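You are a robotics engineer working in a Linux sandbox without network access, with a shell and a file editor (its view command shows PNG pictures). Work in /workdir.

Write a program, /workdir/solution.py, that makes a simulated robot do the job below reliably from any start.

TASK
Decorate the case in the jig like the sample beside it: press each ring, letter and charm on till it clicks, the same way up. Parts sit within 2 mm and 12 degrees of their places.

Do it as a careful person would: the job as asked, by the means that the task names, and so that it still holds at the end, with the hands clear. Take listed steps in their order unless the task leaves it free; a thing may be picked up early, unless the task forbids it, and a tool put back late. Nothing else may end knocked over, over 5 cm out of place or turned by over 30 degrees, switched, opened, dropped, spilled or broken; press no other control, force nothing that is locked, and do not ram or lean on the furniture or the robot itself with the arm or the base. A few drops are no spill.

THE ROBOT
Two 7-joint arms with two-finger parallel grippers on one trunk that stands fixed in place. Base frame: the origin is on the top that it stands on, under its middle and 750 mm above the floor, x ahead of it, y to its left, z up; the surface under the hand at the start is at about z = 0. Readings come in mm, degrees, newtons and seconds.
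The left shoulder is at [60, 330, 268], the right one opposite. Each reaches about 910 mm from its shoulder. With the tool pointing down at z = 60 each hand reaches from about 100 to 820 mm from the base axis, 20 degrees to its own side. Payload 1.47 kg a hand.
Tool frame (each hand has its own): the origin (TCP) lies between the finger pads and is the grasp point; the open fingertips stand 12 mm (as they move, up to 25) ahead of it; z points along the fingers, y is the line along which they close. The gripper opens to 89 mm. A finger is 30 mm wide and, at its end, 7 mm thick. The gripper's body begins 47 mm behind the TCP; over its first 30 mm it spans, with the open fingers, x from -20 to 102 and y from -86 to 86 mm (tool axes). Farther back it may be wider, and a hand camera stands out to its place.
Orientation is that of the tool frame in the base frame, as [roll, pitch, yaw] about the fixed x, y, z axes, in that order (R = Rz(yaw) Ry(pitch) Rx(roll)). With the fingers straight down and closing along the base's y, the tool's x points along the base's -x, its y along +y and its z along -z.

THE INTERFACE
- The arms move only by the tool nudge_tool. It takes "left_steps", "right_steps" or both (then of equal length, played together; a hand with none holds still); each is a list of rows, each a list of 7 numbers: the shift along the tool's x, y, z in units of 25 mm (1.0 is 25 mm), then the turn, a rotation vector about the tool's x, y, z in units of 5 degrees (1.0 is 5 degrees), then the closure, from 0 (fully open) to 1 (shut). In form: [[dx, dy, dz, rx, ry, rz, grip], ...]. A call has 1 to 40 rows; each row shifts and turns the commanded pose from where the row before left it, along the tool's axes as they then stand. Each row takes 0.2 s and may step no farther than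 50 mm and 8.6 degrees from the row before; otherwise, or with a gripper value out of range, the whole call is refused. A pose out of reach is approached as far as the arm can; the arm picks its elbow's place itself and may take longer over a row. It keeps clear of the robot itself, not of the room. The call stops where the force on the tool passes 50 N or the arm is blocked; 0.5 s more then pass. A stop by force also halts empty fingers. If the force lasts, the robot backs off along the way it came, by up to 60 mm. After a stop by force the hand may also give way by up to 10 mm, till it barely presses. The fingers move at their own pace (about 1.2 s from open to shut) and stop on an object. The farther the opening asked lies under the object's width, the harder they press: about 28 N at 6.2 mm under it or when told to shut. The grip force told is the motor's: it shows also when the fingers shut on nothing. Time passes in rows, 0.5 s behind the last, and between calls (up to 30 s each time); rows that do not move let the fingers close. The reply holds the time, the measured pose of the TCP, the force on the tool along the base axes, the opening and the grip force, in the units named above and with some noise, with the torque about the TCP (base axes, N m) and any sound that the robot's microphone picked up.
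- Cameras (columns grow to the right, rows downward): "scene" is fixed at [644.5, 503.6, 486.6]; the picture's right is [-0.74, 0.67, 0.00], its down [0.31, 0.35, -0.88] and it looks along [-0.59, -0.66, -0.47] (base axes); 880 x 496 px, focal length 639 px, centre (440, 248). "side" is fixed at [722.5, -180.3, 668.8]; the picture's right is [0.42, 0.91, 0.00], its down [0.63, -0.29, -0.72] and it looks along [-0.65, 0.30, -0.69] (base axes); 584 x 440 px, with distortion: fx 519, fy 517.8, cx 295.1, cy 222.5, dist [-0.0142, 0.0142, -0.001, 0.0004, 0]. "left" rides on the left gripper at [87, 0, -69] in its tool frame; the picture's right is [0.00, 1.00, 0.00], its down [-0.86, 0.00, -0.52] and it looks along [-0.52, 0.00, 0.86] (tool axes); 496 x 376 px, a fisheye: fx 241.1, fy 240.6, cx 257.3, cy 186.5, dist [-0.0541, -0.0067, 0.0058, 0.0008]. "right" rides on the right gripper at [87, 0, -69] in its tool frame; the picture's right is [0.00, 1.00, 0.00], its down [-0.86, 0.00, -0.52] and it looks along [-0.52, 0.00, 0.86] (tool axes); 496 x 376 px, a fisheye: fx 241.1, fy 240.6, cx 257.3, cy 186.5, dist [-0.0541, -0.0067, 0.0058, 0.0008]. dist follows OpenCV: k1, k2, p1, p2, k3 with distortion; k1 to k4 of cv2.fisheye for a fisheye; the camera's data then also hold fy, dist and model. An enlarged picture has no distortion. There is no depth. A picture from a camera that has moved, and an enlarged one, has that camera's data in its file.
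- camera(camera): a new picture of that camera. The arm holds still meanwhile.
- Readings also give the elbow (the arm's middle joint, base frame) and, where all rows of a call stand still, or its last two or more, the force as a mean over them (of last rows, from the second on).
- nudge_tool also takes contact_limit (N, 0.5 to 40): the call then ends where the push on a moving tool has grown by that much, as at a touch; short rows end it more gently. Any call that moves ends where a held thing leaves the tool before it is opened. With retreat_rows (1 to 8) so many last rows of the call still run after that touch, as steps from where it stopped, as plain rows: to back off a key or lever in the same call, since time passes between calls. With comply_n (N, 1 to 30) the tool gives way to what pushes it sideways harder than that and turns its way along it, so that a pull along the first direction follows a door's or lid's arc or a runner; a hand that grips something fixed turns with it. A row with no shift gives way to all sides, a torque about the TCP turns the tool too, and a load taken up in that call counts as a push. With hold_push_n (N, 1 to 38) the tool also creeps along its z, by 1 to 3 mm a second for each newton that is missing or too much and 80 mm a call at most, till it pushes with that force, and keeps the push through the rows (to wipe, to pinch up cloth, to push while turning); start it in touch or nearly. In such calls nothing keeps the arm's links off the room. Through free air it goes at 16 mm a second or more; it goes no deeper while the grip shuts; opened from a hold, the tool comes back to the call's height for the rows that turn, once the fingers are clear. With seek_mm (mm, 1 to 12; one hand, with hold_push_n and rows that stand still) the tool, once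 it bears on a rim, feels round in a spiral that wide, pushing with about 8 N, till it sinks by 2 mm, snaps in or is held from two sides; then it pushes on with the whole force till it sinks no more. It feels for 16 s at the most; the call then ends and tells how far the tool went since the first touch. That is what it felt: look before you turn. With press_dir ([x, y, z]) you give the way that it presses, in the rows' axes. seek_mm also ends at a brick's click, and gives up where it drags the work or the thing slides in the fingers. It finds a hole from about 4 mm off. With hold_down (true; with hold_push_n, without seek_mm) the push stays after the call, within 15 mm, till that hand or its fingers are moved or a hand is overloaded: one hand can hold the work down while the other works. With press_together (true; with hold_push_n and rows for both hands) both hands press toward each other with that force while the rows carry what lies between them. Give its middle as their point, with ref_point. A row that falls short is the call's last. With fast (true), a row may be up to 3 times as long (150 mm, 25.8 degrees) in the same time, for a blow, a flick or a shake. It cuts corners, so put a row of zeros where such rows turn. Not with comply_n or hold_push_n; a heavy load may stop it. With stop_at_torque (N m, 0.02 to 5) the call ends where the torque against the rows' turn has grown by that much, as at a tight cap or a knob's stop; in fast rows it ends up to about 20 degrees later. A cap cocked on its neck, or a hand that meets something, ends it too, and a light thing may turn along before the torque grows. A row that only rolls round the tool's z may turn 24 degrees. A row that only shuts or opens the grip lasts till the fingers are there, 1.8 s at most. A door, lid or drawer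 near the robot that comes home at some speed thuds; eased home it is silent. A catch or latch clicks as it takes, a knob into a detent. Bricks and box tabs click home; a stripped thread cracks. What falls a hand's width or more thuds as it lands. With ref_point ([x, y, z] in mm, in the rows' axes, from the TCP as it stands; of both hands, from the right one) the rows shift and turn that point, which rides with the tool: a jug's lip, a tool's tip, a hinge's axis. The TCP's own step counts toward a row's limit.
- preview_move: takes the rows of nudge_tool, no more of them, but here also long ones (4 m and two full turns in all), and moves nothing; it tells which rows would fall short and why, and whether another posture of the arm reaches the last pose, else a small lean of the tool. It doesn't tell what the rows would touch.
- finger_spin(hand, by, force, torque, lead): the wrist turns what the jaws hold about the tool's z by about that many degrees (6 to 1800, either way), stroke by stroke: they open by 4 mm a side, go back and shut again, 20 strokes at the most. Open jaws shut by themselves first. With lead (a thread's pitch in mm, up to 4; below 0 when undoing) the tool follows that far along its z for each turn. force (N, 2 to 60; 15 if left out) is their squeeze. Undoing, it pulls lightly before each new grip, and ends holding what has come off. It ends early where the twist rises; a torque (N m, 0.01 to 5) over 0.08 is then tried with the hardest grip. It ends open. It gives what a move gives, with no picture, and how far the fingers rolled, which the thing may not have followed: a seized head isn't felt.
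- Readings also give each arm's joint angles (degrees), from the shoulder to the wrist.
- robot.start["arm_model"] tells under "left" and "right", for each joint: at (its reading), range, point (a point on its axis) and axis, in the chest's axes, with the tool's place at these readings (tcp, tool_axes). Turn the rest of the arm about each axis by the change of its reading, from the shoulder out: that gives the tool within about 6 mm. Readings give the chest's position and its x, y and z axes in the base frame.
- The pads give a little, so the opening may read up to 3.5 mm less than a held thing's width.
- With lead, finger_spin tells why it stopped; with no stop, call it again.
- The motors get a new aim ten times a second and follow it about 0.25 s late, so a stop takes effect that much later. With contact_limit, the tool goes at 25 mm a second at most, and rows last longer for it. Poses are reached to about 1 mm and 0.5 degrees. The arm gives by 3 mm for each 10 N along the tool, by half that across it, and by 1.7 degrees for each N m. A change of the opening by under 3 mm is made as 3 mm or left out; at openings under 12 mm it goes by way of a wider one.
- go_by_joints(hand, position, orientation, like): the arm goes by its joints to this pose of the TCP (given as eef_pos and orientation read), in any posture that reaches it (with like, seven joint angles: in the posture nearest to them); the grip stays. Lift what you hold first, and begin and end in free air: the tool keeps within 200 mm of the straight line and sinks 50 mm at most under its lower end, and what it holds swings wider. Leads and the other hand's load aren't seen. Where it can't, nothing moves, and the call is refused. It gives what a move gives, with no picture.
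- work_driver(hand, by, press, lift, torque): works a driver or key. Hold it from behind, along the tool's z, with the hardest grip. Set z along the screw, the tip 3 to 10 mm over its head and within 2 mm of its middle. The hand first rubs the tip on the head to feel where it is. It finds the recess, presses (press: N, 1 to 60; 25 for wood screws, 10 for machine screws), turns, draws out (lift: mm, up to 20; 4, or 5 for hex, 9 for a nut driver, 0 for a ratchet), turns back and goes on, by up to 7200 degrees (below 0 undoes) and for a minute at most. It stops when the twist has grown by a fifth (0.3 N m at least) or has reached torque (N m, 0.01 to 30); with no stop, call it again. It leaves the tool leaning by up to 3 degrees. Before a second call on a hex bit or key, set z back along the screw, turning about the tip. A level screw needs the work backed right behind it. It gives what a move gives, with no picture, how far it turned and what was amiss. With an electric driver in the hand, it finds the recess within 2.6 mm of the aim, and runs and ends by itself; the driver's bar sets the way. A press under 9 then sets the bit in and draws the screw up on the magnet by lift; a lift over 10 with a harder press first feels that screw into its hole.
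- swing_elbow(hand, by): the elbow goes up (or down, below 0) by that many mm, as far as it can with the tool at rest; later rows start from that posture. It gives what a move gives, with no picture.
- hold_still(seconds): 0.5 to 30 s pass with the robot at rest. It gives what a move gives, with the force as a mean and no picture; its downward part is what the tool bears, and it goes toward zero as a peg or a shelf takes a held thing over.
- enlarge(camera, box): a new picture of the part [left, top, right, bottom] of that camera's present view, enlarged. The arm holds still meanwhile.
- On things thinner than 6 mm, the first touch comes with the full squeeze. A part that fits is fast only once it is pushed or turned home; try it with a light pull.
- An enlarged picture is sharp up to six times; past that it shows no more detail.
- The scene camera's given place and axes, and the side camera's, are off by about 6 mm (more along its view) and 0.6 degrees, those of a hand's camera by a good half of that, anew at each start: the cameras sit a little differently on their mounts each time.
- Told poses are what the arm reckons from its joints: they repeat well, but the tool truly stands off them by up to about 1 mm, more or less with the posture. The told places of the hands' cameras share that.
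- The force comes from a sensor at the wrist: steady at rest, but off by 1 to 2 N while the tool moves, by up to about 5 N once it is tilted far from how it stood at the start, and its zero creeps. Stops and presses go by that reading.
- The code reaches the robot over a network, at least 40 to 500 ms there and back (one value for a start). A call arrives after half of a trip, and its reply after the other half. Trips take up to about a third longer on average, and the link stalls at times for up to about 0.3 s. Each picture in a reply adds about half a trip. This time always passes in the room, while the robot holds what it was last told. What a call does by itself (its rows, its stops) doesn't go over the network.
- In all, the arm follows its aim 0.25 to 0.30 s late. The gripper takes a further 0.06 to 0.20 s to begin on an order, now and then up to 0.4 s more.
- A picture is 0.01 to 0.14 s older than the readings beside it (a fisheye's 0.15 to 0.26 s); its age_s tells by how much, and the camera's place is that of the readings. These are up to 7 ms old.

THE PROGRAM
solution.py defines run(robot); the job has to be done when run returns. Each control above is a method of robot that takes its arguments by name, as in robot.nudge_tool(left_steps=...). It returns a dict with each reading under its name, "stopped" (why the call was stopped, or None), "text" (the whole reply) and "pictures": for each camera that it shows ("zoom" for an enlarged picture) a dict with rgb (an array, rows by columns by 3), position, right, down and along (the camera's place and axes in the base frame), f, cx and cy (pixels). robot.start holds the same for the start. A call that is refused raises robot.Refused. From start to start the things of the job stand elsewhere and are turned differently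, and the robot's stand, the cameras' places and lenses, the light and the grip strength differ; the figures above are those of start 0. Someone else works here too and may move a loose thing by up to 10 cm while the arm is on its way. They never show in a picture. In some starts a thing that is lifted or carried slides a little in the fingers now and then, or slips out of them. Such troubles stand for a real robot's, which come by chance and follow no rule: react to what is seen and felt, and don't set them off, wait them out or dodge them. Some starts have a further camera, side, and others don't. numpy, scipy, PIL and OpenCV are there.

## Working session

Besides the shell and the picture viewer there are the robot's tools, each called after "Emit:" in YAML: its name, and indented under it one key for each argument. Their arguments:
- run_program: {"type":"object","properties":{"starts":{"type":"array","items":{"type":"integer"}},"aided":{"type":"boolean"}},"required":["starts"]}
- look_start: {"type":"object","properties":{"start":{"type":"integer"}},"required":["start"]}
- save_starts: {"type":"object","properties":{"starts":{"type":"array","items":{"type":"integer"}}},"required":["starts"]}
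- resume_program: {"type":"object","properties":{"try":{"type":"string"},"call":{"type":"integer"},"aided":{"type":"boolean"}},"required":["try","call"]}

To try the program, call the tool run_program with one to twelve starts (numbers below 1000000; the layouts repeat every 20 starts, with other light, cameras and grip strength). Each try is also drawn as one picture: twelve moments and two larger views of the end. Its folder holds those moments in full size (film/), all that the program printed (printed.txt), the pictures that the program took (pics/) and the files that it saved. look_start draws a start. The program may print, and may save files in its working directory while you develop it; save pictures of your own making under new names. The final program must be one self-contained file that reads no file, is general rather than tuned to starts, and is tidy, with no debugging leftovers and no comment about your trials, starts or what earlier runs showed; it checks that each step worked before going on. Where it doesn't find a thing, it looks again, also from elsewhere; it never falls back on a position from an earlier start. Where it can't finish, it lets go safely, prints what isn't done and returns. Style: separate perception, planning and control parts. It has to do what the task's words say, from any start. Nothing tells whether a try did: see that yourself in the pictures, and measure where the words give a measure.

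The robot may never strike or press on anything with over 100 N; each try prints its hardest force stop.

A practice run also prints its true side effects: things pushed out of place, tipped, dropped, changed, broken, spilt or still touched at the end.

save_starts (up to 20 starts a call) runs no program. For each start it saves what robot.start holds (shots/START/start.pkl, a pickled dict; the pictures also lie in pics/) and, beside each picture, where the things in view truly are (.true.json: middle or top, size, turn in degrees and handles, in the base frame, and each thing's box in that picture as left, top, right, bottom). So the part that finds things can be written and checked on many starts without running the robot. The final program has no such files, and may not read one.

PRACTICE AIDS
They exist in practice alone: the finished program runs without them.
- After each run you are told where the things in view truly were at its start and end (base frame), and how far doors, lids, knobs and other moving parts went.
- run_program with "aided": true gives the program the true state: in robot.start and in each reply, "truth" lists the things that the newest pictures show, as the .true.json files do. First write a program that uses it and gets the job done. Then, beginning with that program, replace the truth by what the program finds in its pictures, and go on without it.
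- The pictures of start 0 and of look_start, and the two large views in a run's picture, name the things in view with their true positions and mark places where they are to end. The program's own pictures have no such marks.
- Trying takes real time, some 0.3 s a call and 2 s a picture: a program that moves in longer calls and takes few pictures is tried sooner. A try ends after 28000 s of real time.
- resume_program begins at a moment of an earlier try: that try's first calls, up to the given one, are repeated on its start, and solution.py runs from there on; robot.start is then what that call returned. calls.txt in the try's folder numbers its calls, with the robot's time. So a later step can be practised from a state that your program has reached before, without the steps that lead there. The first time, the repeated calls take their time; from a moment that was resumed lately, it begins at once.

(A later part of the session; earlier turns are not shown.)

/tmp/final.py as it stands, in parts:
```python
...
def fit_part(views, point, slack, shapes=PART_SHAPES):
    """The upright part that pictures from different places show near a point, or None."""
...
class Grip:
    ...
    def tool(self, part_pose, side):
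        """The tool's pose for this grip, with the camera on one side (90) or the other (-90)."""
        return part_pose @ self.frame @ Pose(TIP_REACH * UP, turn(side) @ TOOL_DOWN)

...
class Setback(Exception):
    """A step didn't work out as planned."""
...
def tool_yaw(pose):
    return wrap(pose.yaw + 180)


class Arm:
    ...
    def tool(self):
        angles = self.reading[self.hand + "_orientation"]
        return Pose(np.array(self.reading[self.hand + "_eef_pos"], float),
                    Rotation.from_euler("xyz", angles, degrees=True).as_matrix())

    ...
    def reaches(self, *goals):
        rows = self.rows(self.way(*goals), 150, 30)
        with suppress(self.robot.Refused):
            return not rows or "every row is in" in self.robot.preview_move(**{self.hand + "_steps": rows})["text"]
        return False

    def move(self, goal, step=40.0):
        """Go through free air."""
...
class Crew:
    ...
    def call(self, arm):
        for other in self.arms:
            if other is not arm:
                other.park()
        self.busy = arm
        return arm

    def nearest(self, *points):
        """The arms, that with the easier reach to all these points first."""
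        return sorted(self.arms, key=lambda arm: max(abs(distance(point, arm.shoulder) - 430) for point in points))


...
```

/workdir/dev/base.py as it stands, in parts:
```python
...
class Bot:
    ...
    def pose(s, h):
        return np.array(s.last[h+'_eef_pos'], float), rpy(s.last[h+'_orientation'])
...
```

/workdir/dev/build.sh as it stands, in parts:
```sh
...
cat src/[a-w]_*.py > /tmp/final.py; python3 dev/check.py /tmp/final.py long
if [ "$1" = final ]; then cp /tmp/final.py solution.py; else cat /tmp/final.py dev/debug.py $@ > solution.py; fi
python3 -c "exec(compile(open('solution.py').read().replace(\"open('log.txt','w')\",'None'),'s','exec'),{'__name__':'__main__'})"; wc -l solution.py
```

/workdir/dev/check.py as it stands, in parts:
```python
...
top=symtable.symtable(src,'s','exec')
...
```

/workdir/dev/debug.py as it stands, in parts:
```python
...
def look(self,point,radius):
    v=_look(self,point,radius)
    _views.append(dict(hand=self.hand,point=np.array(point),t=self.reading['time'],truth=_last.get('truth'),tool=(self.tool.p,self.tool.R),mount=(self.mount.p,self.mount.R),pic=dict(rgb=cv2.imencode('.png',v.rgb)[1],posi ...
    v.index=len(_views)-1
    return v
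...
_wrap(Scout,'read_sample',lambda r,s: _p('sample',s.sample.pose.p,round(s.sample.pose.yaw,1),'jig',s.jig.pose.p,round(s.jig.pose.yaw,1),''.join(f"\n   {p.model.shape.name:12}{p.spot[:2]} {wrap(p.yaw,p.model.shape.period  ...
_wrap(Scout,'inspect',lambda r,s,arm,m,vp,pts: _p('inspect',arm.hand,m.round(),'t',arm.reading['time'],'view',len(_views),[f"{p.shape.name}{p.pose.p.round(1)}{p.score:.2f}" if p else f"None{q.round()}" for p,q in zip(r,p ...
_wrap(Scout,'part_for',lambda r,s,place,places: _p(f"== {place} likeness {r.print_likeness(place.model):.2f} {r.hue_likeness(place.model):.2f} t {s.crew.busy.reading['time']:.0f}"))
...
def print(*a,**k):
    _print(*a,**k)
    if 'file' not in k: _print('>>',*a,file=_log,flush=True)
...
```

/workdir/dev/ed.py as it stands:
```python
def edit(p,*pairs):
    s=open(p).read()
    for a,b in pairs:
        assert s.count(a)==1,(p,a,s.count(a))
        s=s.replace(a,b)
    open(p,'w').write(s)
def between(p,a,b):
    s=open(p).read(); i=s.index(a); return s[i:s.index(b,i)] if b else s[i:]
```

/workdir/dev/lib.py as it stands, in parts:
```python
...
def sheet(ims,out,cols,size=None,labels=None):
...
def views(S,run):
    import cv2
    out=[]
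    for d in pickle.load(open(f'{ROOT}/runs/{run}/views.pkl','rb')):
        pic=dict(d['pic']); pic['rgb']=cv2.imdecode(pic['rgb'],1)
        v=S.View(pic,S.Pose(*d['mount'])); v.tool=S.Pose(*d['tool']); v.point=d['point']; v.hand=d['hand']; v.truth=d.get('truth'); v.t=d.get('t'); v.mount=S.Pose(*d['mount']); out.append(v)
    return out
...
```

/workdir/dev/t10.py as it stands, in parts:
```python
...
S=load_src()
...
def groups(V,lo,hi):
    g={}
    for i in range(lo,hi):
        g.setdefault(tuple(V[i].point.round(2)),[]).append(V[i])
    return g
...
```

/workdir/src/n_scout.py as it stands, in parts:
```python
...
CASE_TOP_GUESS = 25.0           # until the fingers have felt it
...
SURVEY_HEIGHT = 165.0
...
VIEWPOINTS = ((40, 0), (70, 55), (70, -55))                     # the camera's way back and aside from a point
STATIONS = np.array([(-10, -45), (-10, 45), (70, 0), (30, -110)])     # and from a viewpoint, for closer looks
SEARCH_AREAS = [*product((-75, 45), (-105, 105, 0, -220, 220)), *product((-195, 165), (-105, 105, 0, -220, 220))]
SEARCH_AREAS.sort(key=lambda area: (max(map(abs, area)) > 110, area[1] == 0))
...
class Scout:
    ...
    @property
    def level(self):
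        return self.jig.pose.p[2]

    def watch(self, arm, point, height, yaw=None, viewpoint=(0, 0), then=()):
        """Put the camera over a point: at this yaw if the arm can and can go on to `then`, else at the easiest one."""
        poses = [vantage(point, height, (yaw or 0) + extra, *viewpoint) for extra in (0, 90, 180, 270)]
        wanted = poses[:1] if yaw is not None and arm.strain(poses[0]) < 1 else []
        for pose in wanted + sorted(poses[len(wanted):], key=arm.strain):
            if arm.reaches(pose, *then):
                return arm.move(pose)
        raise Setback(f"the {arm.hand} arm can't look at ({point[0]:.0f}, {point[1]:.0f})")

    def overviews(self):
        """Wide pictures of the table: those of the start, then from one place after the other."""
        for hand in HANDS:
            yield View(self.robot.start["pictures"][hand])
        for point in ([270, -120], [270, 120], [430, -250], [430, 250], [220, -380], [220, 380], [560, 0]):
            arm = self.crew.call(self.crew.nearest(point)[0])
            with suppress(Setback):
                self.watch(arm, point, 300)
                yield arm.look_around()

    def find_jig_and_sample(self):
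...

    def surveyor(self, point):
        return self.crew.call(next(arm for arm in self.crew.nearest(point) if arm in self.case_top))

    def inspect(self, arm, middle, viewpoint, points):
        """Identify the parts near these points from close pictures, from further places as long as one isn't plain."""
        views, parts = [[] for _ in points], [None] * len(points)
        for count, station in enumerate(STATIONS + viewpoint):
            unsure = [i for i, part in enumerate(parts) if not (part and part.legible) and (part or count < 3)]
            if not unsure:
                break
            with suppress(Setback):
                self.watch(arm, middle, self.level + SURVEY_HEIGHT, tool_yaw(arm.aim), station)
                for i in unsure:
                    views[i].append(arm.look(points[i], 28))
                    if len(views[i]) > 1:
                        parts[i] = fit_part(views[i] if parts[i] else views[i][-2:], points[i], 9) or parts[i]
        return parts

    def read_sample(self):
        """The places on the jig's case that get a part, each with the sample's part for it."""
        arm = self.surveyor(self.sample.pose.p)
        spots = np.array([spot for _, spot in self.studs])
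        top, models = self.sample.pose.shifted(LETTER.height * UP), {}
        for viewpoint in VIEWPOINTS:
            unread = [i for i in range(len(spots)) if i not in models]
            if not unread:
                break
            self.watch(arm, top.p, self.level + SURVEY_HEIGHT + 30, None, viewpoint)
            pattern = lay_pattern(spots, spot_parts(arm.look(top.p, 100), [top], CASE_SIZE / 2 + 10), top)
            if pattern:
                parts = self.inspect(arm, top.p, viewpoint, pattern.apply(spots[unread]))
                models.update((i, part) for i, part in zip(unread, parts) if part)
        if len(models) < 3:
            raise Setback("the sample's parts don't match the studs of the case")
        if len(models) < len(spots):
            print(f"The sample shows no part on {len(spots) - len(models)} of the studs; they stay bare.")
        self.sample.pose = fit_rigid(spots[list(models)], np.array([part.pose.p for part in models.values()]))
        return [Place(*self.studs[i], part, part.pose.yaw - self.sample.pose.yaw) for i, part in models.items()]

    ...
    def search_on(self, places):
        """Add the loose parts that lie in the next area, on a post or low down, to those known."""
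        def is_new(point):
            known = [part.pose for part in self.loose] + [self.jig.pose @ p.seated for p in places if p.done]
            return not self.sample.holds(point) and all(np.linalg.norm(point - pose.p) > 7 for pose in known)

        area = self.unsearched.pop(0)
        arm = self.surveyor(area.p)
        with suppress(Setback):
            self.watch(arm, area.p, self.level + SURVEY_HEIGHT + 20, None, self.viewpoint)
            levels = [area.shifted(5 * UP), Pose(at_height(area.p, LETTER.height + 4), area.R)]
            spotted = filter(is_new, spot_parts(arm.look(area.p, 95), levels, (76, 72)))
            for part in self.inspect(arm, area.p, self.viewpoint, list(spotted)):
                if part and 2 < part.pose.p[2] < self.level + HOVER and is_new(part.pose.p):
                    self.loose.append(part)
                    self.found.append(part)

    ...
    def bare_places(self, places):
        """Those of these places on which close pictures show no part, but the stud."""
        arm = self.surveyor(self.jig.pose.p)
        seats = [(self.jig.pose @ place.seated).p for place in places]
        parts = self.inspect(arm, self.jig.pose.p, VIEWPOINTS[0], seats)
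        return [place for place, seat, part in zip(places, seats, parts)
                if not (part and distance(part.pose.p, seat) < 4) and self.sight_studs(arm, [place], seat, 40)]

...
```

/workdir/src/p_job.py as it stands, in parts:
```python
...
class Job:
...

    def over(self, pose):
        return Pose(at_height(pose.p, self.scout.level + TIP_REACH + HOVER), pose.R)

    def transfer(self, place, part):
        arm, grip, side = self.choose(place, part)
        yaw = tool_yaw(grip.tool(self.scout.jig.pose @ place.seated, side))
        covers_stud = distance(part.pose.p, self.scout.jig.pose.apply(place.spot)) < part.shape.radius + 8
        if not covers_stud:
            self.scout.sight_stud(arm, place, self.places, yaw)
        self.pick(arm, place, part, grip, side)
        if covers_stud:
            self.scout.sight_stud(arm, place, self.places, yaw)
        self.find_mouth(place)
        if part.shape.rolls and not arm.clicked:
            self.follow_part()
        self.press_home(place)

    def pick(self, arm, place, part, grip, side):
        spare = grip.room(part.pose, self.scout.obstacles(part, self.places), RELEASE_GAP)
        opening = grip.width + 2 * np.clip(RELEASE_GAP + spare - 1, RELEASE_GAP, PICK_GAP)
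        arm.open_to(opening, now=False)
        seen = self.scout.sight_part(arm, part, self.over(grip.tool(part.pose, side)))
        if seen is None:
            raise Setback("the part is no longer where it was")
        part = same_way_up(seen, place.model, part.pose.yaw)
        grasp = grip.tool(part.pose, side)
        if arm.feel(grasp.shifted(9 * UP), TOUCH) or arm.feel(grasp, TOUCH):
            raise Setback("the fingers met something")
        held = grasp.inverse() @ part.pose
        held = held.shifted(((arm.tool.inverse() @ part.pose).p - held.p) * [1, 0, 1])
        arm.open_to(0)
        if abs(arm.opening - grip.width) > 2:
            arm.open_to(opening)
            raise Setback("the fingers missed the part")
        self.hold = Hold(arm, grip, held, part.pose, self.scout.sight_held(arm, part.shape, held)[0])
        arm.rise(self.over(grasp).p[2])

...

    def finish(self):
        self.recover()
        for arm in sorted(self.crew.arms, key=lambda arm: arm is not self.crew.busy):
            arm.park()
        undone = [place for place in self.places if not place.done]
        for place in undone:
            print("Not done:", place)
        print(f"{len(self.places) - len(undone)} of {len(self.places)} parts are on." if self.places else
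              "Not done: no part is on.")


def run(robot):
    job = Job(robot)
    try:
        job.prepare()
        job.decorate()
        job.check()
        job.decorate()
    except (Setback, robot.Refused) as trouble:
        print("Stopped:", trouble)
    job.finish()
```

```bash
cd /workdir && awk '$2>280 && $2<310' runs/023_start12/calls.txt | cut -c1-150; echo; awk '$2>1114 && $2<1148' runs/023_start12/calls.txt | cut -c1-150; cat > dev/t20.py <<'EOF'
from data import *
V=views(S,'023_start12')
ims=[];labs=[]
for i in range(339,362):
    v=V[i]; print(i,v.hand,v.t,v.point.round(),v.tool.p.round(),round(S.tool_yaw(v.tool)),v.camera.p.round())
    ims.append(v.rgb); labs.append(str(i))
sheet(ims,'/tmp/s.png',6,280,labs)
EOF
python3 dev/t20.py
```

```text
189 280.4 s nudge_tool
190 283.1 s nudge_tool
191 284.6 s nudge_tool
192 286.4 s nudge_tool
193 292.1 s nudge_tool
194 293.9 s go_by_joints
195 294.2 s preview_move
196 298.4 s nudge_tool
197 298.6 s enlarge
198 302.2 s preview_move
199 304.0 s nudge_tool
200 304.3 s enlarge
201 304.8 s enlarge
202 305.2 s enlarge
203 305.6 s enlarge
204 306.0 s preview_move
205 307.9 s nudge_tool
206 308.2 s enlarge

709 1114.8 s nudge_tool
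710 1115.0 s enlarge
711 1117.5 s preview_move
712 1119.5 s nudge_tool
713 1121.0 s nudge_tool
714 1121.2 s enlarge
715 1124.6 s preview_move
716 1126.4 s nudge_tool
717 1127.9 s nudge_tool
718 1128.3 s enlarge
719 1128.8 s enlarge
720 1129.2 s enlarge
721 1129.7 s enlarge
722 1130.1 s preview_move
723 1130.4 s preview_move
724 1134.0 s nudge_tool
725 1135.4 s nudge_tool
726 1135.7 s enlarge
727 1138.5 s enlarge
728 1140.7 s enlarge
729 1142.9 s enlarge
730 1145.0 s preview_move
731 1146.8 s nudge_tool
732 1147.1 s enlarge
339 left 1121.0 [ 197. -236.   30.] [ 142. -216.  215.] 90 [ 144. -304.  287.]
340 left 1127.9 [ 228. -263.   12.] [ 187. -207.  195.] 90 [ 189. -295.  267.]
341 left 1127.9 [ 228. -212.   12.] [ 187. -207.  195.] 90 [ 189. -295.  267.]
342 left 1127.9 [ 171. -267.   35.] [ 187. -207.  195.] 90 [ 189. -295.  267.]
343 left 1127.9 [ 173. -212.   12.] [ 187. -207.  195.] 90 [ 189. -295.  267.]
344 left 1135.4 [ 228. -263.   12.] [ 224. -135.  195.] 0 [ 136. -137.  267.]
345 left 1135.4 [ 228. -212.   12.] [ 224. -135.  195.] 0 [ 136. -137.  267.]
346 left 1135.4 [ 171. -267.   35.] [ 224. -135.  195.] 0 [ 136. -137.  267.]
347 left 1135.4 [ 173. -212.   12.] [ 224. -135.  195.] 0 [ 136. -137.  267.]
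348 left 1146.8 [ 228. -212.   12.] [ 144. -180.  195.] 0 [  56. -182.  266.]
349 left 1146.8 [ 173. -212.   12.] [ 144. -180.  195.] 0 [  56. -182.  266.]
350 right 1168.4 [ 267. -111.   33.] [267. -24. 124.] 90 [ 267. -115.  192.]
351 right 1171.5 [ 223. -265.   18.] [ 195. -182.  125.] 108 [ 224. -268.  194.]
352 right 1174.9 [ 223. -265.   18.] [ 223. -264.   75.] 108 [ 252. -351.  143.]
353 left 1189.5 [ 223. -264.   30.] [ 204. -209.  214.] 180 [ 292. -208.  286.]
354 left 1196.3 [ 269. -272.   12.] [ 196. -164.  194.] 180 [ 283. -163.  266.]
355 left 1196.3 [ 215. -221.   12.] [ 196. -164.  194.] 180 [ 283. -163.  266.]
356 left 1196.3 [ 215. -272.   12.] [ 196. -164.  194.] 180 [ 283. -163.  266.]
357 left 1196.3 [ 172. -219.   35.] [ 196. -164.  194.] 180 [ 283. -163.  266.]
358 left 1201.5 [ 269. -272.   12.] [ 195. -254.  194.] 180 [ 283. -252.  266.]
359 left 1201.5 [ 215. -221.   12.] [ 195. -254.  194.] 180 [ 283. -252.  266.]
360 left 1201.5 [ 215. -272.   12.] [ 195. -254.  194.] 180 [ 283. -252.  266.]
361 left 1201.5 [ 172. -219.   35.] [ 195. -254.  194.] 180 [ 283. -252.  266.]
```

View /tmp/s.png

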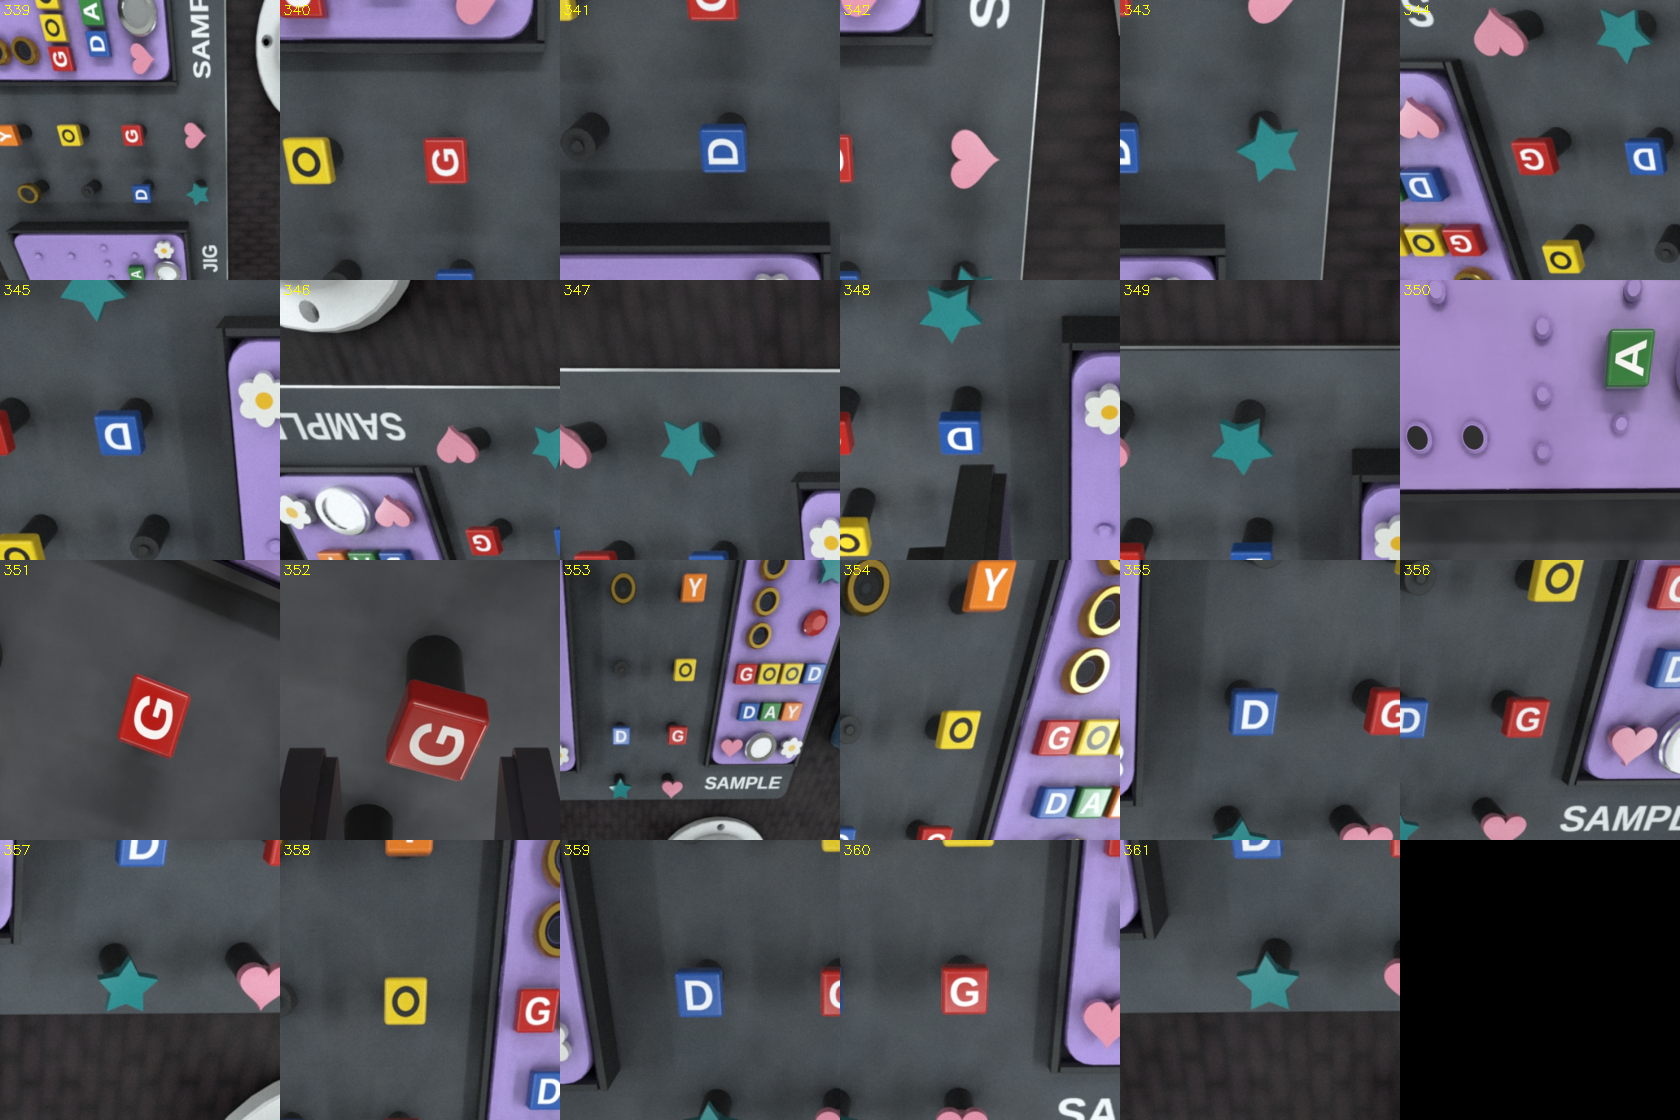

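```bash
cd /workdir && awk '$2>160 && $2<200' runs/023_start12/calls.txt | cut -c1-150; grep -n "parked\|!" runs/023_start12/log.txt | head; grep -c . runs/023_start12/printed.txt; cat > dev/t20.py <<'EOF'
from data import *
V=views(S,'023_start12')
for i in range(52,60):
    v=V[i]; print(i,v.hand,v.t,v.point.round(),v.tool.p.round(),round(S.tool_yaw(v.tool)),v.camera.p.round())
EOF
python3 dev/t20.py; for r in runs/021_* runs/023_*; do echo $r $(grep "^inspect" $r/log.txt | sed -n 2,5p | cut -c8-34); done
```

```text
113 162.7 s enlarge
114 165.0 s enlarge
115 167.6 s enlarge
116 169.8 s enlarge
117 171.7 s enlarge
118 173.4 s enlarge
119 175.2 s enlarge
120 181.1 s nudge_tool
121 182.5 s go_by_joints
122 182.9 s preview_move
123 188.1 s nudge_tool
124 189.5 s nudge_tool
125 189.8 s preview_move
126 192.2 s nudge_tool
127 192.5 s enlarge
128 195.5 s preview_move
129 197.3 s nudge_tool
130 197.6 s enlarge
131 198.0 s enlarge
132 198.4 s enlarge
133 198.8 s enlarge
134 199.2 s enlarge
135 199.6 s preview_move
2:  parked right [ 19. -49. -30. 138. -22.  86.  -1.]
5:  parked left [-30. -40.   3. 140.   2.  80. -28.]
25:  parked right [ 19. -49. -30. 138. -22.  87.  -1.]
47:  parked left [-30. -40.   3. 140.   2.  81. -28.]
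50:  parked right [ 19. -49. -30. 138. -22.  87.  -1.]
64:  parked left [-30. -40.   3. 140.   2.  81. -28.]
68:  parked right [ 18. -48. -30. 138. -22.  86.  -1.]
70:  parked left [-29. -40.   3. 140.   2.  81. -28.]
75:  parked right [ 18. -49. -30. 138. -22.  87.  -1.]
78:  parked left [-30. -40.   3. 140.   2.  81. -28.]
5
52 right 141.5 [ 301. -362.   33.] [ 320. -405.  195.] -90 [ 320. -314.  263.]
53 right 141.5 [ 267. -317.   33.] [ 320. -405.  195.] -90 [ 320. -314.  263.]
54 right 141.5 [ 333. -362.   33.] [ 320. -405.  195.] -90 [ 320. -314.  263.]
55 left 192.2 [197. -26.  30.] [198.  21. 214.] 90 [200. -67. 286.]
56 left 197.3 [223. -53.  12.] [243.  31. 195.] 90 [245. -57. 268.]
57 left 197.3 [169.   1.  12.] [243.  31. 195.] 90 [245. -57. 268.]
58 left 197.3 [221.  -5.  35.] [243.  31. 195.] 90 [245. -57. 268.]
59 left 197.3 [270.  -5.  35.] [243.  31. 195.] 90 [245. -57. 268.]
runs/021_start10 left [ 246. -244. 30.] t left [246. -34. 30.] t 22 right [ 366. -244. 30.] right [366. -34. 30.] t 2
runs/021_start11 left [ 205. -243. 31.] t left [205. -33. 31.] t 20 right [ 325. -243. 31.] left [325. -33. 31.] t 61
runs/021_start14 left [242. -94. 31.] t 19 right [242. 116. 31.] t 2 right [362. -94. 31.] t 2 left [362. 116. 31.] t 26
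runs/021_start4 left [ 200. -244. 30.] t left [200. -34. 30.] t 17 right [ 320. -244. 30.] left [320. -34. 30.] t 49
runs/021_start6 left [ 196. -243. 30.] t left [197. -33. 30.] t 21 right [ 316. -244. 30.] left [317. -34. 30.] t 59
runs/021_start7 left [ 200. -248. 31.] t left [200. -38. 31.] t 20 right [ 320. -248. 31.] left [320. -38. 31.] t 50
runs/021_start8 left [ 244. -145. 30.] t right [244. 65. 30.] t 1 right [ 364. -145. 30.] left [364. 65. 30.] t 22
runs/021_start9 left [246. -96. 30.] t 19 right [246. 114. 30.] t 2 right [366. -96. 30.] t 3 left [366. 114. 30.] t 61
runs/023_start0 left [242. -97. 30.] t 18 right [242. 113. 30.] t 2 right [362. -97. 30.] t 2 left [362. 113. 30.] t 24
runs/023_start1 left [ 244. -144. 30.] t right [244. 66. 30.] t 1 right [ 364. -144. 30.] left [364. 66. 30.] t 22
runs/023_start12 left [197. -26. 30.] t 20 right [ 317. -236. 30.] left [317. -26. 30.] t 37 left [ 197. -131. 30.] t
runs/023_start13 left [ 192. -243. 30.] t left [192. -33. 30.] t 23 right [ 312. -243. 30.] left [312. -33. 30.] t 28
runs/023_start15 left [ 204. -246. 30.] t left [204. -36. 30.] t 20 right [ 324. -246. 30.] left [324. -36. 30.] t 46
runs/023_start16 left [ 200. -243. 31.] t left [200. -33. 31.] t 24 right [ 320. -243. 31.] left [320. -33. 31.] t 60
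runs/023_start17 left [ 198. -191. 30.] t right [198. 19. 30.] t 1 right [ 318. -191. 30.] right [318. 19. 30.] t 4
runs/023_start18 left [ 244. -245. 30.] t left [244. -35. 30.] t 18 right [ 364. -245. 30.] right [364. -35. 30.] t 2
runs/023_start2 left [ 244. -294. 30.] t left [244. -84. 30.] t 19 right [ 364. -294. 30.] right [364. -84. 30.] t 2
```

```bash
cd /workdir && for r in 023_start1 023_start2; do grep -B3 -A1 "fingers met" runs/$r/log.txt | grep -v "parked\|    stud" | cut -c1-250; done
```

```text
    part [243.54  59.61  16.29] (array([-0.06, -0.1 , -3.47]), np.float64(-2.1)) [('lens ring', [255.0, 39.0, 13.0], -30.0, 150), ('yellow letter tile', [244.0, 59.0, 10.0], -92.0, 0)]
>> Setback with the letter at (-2, -8) mm from the case's middle: the fingers met something
RECOVER [244.2  59.3  37.7] t1413 F [0.0, 0.4, -0.1] w 22.1 CLICK view 459
--
    part [244.18  59.49  16.12] (array([-0.59,  0.12, -2.59]), np.float64(-2.1)) [('lens ring', [255.0, 39.0, 13.0], -29.0, 151), ('yellow letter tile', [244.0, 59.0, 10.0], -92.0, 0)]
>> Setback with the letter at (-2, -8) mm from the case's middle: the fingers met something
RECOVER [243.2  59.7  37.7] t1468 F [-0.5, 0.5, 0.1] w 21.3 CLICK view 470
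--
== the letter at (-2, -8) mm from the case's middle likeness 0.99 1.00 t 1495
    part [244.22  59.49  14.71] (array([-0.17, -0.16, -0.06]), np.float64(-2.3)) [('lens ring', [255.0, 38.0, 11.0], -30.0, 163), ('yellow letter tile', [244.0, 59.0, 10.0], -92.0, 0)]
>> Setback with the letter at (-2, -8) mm from the case's middle: the fingers met something
RECOVER [244.7  61.5  38.5] t1514 F [0.4, 0.1, 0.7] w 20.7 CLICK view 482
    part [ 281.75 -246.21    9.96] (array([1.63, 0.44, 0.56]), np.float64(17.3)) [('flower charm', [283.0, -246.0, 10.0], 167.0, 180)]
>> Setback with the flower at (-62, -25) mm from the case's middle: the fingers met something
RECOVER [ 281.4 -249.2   52.7] t383 F [-0.3, -0.9, -0.8] w 20.8 CLICK view 120
--
    part [ 283.46 -245.54   10.55] (array([-1.25, -0.18,  0.29]), np.float64(17.7)) [('flower charm', [283.0, -246.0, 10.0], 167.0, 180)]
>> Setback with the flower at (-62, -25) mm from the case's middle: the fingers met something
RECOVER [ 282.3 -249.    52.4] t427 F [0.0, -0.5, 0.0] w 20.8  view 133
--
== the flower at (-62, -25) mm from the case's middle likeness 0.39 1.00 t 456
    part [ 283.44 -245.83   10.98] (array([ 0.05, -0.09, -0.84]), np.float64(17.2)) [('flower charm', [283.0, -246.0, 10.0], 167.0, 180)]
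>> Setback with the flower at (-62, -25) mm from the case's middle: the fingers met something
RECOVER [ 282.6 -253.7   58.7] t483 F [0.1, -1.3, -0.9] w 20.8 CLICK view 150
--
== the gem at (31, -16) mm from the case's middle likeness 0.44 1.00 t 2237
    part [ 362.25 -124.25   16.31] (array([-0.6 , -0.25, -2.16]), np.float64(25.2)) [('gem charm', [362.0, -125.0, 10.0], -95.0, 0)]
>> Setback with the gem at (31, -16) mm from the case's middle: the fingers met something
RECOVER [ 362.6 -124.6   52.5] t2250 F [0.7, -0.8, 0.0] w 20.0 CLICK view 667
--
    part [ 361.61 -124.36   14.24] (array([ 1.51, -0.16,  0.7 ]), np.float64(25.1)) [('gem charm', [362.0, -125.0, 10.0], -95.0, 0)]
>> Setback with the gem at (31, -16) mm from the case's middle: the fingers met something
RECOVER [ 362.8 -123.9   50.4] t2287 F [-0.8, -1.2, -1.2] w 20.5 CLICK view 676
```

```bash
cd /workdir && python3 - <<'EOF'
import sys; sys.path.insert(0,'dev')
from ed import *
p='src/n_scout.py'
edit(p,
('''            if arm.reaches(pose, *then):
                return arm.move(pose)
        raise Setback(f"the {arm.hand} arm can't look at ({point[0]:.0f}, {point[1]:.0f})")
''','''            if arm.reaches(pose, *then):
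                with suppress(Setback):
                    return arm.move(pose)
        raise Setback(f"the {arm.hand} arm can't look at ({point[0]:.0f}, {point[1]:.0f})")

    def overlook(self, point, viewpoint):
        """Put a calibrated camera high over a point; gives the arm that could do so."""
        for arm in self.crew.nearest(point):
            if arm in self.case_top:
                with suppress(Setback):
                    self.watch(self.crew.call(arm), point, self.level + SURVEY_HEIGHT + 25, None, viewpoint)
                    return arm
        raise Setback(f"no arm can look at ({point[0]:.0f}, {point[1]:.0f})")
'''),
('''    def surveyor(self, point):
        return self.crew.call(next(arm for arm in self.crew.nearest(point) if arm in self.case_top))

    def inspect(self, arm, middle, viewpoint, points):
''','''    def inspect(self, arm, middle, viewpoint, points, slack=9):
'''),
('views[i].append(arm.look(points[i], 28))','views[i].append(arm.look(points[i], slack + 19))'),
('views[i][-2:], points[i], 9)','views[i][-2:], points[i], slack)'),
('''        arm = self.surveyor(self.sample.pose.p)
''',''),
('''            self.watch(arm, top.p, self.level + SURVEY_HEIGHT + 30, None, viewpoint)
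''','''            arm = self.overlook(top.p, viewpoint)
'''),
('''        arm = self.surveyor(area.p)
        with suppress(Setback):
            self.watch(arm, area.p, self.level + SURVEY_HEIGHT + 20, None, self.viewpoint)
''','''        with suppress(Setback):
            arm = self.overlook(area.p, self.viewpoint)
'''),
('self.inspect(arm, area.p, self.viewpoint, list(spotted))','self.inspect(arm, area.p, self.viewpoint, list(spotted), 15)'),
('''        arm = self.surveyor(self.jig.pose.p)
''','''        arm = self.overlook(self.jig.pose.p, VIEWPOINTS[0])
'''))
edit('dev/debug.py',("lambda r,s,arm,m,vp,pts:","lambda r,s,arm,m,vp,pts,*a:"))
EOF
dev/build.sh
cat > dev/t21.py <<'EOF'
from data import *
import time
V=views(S,'023_start12')
for k in range(4):
    for slack in (9,15):
        t=time.time(); p=S.fit_part([V[340+k],V[344+k]],V[340+k].point,slack)
        print(k,slack,p and (p.shape.name,p.pose.p.round(1),round(p.score,2)),round(time.time()-t,2))
for run in ['023_start12','023_start13','023_start16','021_start9','021_start11','023_start18']:
    V=views(S,run)
    for p,vs in groups(V,55,150).items():
        if len(vs)<2 or min(v.camera.p[2] for v in vs)<240: continue
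        a,b=(S.fit_part(vs[:2],np.array(p),s) for s in (9,15))
        f=lambda p:p and (p.shape.name,tuple(p.pose.p.round(0)),round(p.score,1))
        if (a is None)!=(b is None) or (a and (a.shape is not b.shape or np.linalg.norm(a.pose.p-b.pose.p)>1)): print(run,np.round(p),f(a),f(b))
EOF
python3 dev/t21.py | sed 's/np.float64//g'
```

```text
unused globals []
long lines []
1419 solution.py
0 9 ('letter', array([ 223.1, -264.7,   17.5]), (0.58)) 2.58
0 15 ('letter', array([ 221.3, -266.7,   33.7]), (0.88)) 2.56
1 9 None 2.74
1 15 ('letter', array([ 221.2, -218.9,   33.7]), (0.86)) 2.47
2 9 ('heart', array([ 171.2, -266.9,   33.4]), (0.86)) 2.93
2 15 ('heart', array([ 171.2, -266.9,   33.4]), (0.86)) 3.93
3 9 None 3.05
3 15 ('star', array([ 171.3, -218.9,   33.4]), (0.8)) 3.08
```

```bash
cd /workdir && python3 - <<'EOF'
import sys; sys.path.insert(0,'dev')
from ed import *
edit('src/n_scout.py',
('''    def level(self):
        return self.jig.pose.p[2]
''','''    def level(self):
        """The height of the top of the jig's case."""
        return self.jig.pose.p[2] if self.jig else CASE_TOP_GUESS
'''))
edit('src/p_job.py',
('''    except (Setback, robot.Refused) as trouble:
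        print("Stopped:", trouble)
''','''    except Exception as trouble:    # whatever ends the work, the hands still have to let go and withdraw
        print(f"Stopped by {type(trouble).__name__}: {trouble}")
'''),
('''    def over(self, pose):
''','''    def over(self, pose):
        """The pose above this one at which parts are carried."""
'''),
('''    def transfer(self, place, part):
''','''    def transfer(self, place, part):
        """Bring one part onto its stud."""
'''),
('''    def pick(self, arm, place, part, grip, side):
''','''    def pick(self, arm, place, part, grip, side):
        """Take a part and lift it, noting how it lies between the fingers."""
'''),
('''    def finish(self):
''','''    def finish(self):
        """Let go, withdraw both arms, and tell what is left undone."""
'''))
EOF
dev/build.sh final; grep -n -B3 "^# -----" solution.py | head -60; grep -n "#" solution.py | grep -v "# ----" | cut -c1-160; cp -r src /tmp/src_024
```

```text
unused globals []
long lines []
1358 solution.py
88-IDENTITY = Pose(np.zeros(3), np.eye(3))
89-
90-
91:# ---------------------------------------------------------------- perception: pictures
--
132-
133-
134-
135:# ---------------------------------------------------------------- perception: shapes
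--
211-)
212-
213-
214:# ---------------------------------------------------------------- perception: finding shapes by their edges
--
339-    return point, np.linalg.norm(np.einsum("nij,nj->ni", across, point - eyes), axis=1).max()
340-
341-
342:# ---------------------------------------------------------------- perception: the cases and their studs
--
444-    return IDENTITY.moved(fit.x[:6]), studs, 1.5 * np.median(np.abs(fit.fun[:-6]))
445-
446-
447:# ---------------------------------------------------------------- perception: parts
--
534-    return seen.p - guess.p, wrap(seen.yaw - guess.yaw, shape.period or 360)
535-
536-
537:# ---------------------------------------------------------------- planning
--
680-    return fit_rigid(spots[[i for i, _ in pairs]], points[[j for _, j in pairs]])
681-
682-
683:# ---------------------------------------------------------------- control: the arms
--
867-        return sorted(self.arms, key=lambda arm: max(abs(distance(point, arm.shoulder) - 430) for point in points))
868-
869-
870:# ---------------------------------------------------------------- control: looking
--
1112-        return shift @ arm.tool.R[:, 0], twist
1113-
1114-
1115:# ---------------------------------------------------------------- control: fitting the parts
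21:# Lengths are in mm, angles in degrees and forces in N, in the robot's base frame.
27:TIP_REACH = 24.6                # fingertips ahead of the TCP at small openings
28:CAMERA_AHEAD = 87.0             # a hand's camera from its TCP, along the tool's x
29:TOUCH = 4.5                     # the push that counts as a touch
167:    period: float = 0           # the least turn that maps the outline onto itself; 0 if it is round
168:    grips: tuple = ()           # directions in its own axes along which the fingers can close on it
169:    shade: int = 0              # 1 if it is always lighter than what is around it, -1 if darker
351:    bare: float                 # share of its top that nothing covers
449:PART_SCORE = 0.55               # least edge score of a part seen from near by
450:PLAIN_TINT = 25.0               # least chroma of a letter's face that no glare hides
539:TIP_LIFT = 1.8                  # fingertips above a held part's foot
540:RELEASE_GAP = 2.0               # each finger's way off a part that is let go
541:PICK_GAP = 4.5                  # and off one that is about to be taken
542:AMPLE_ROOM = 4.0                # more room around the fingers than this is no better
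554:    tried: list = field(default_factory=list)       # the ways of holding its part that were chosen so far
685:REST_POSTURE = np.array([-30, -40, 40, 135, 20, 80, 10])    # of the left arm: its shoulder leaves the other arm room
872:CASE_TOP_GUESS = 25.0           # until the fingers have felt it
873:LOOK_HEIGHT = 95.0              # TCP over the jig's case for a look straight down, clear of what stands around
875:HOVER = 20.0                    # fingertips over the case's top while carrying
877:VIEWPOINTS = ((40, 0), (70, 55), (70, -55))                     # the camera's way back and aside from a point
878:STATIONS = np.array([(-10, -45), (-10, 45), (70, 0), (30, -110)])     # and from a viewpoint, for closer looks
894:        self.studs = []             # (shape, point in the axes of the jig's case)
895:        self.loose = []             # the parts that lie ready
896:        self.found = []             # all that ever did; what they stood on is still there
897:        self.unsearched = []        # the areas in which more of them may lie
899:        self.viewpoint = None       # that of the present search
900:        self.case_top = {}          # for each calibrated arm, the height at which it feels the jig's case
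1118:MOUTH_DROP = 0.65               # a part whose hole has found the stud rests at least this much lower
1119:ASIDE = 3.5                     # this far off the stud's middle, a part is sure to rest on the stud's top
1129:    pose: Pose                  # in the tool's axes
1130:    origin: Pose                # where it was taken from
1131:    seen_off: float             # how far from `pose`, along the pads, the camera showed it when it was taken
1356:    except Exception as trouble:    # whatever ends the work, the hands still have to let go and withdraw
```

```bash
cd /workdir && python3 - <<'EOF'
import sys; sys.path.insert(0,'dev')
from ed import *
s=open('src/b_view.py').read().rstrip('\n')+'\n'; open('src/b_view.py','w').write(s)
edit('src/n_scout.py',
("VIEWPOINTS = ((40, 0), (70, 55), (70, -55))                     # the","VIEWPOINTS = ((40, 0), (70, 55), (70, -55))                           # the"),
("SEARCH_AREAS = [","# Middles of the areas in which parts are searched for, in the axes of the jig's case; those beside it come first.\nSEARCH_AREAS = ["))
EOF
dev/build.sh final; rm -rf /tmp/src_024; cp -r src /tmp/src_024; md5sum solution.py; free -m
```

```text
unused globals []
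long lines []
1358 solution.py
251b8972670574eddd69b7a259156b5f  solution.py
               total        used        free      shared  buff/cache   available
Mem:            3984         413        3138          13         682        3570
Swap:              0           0           0
```

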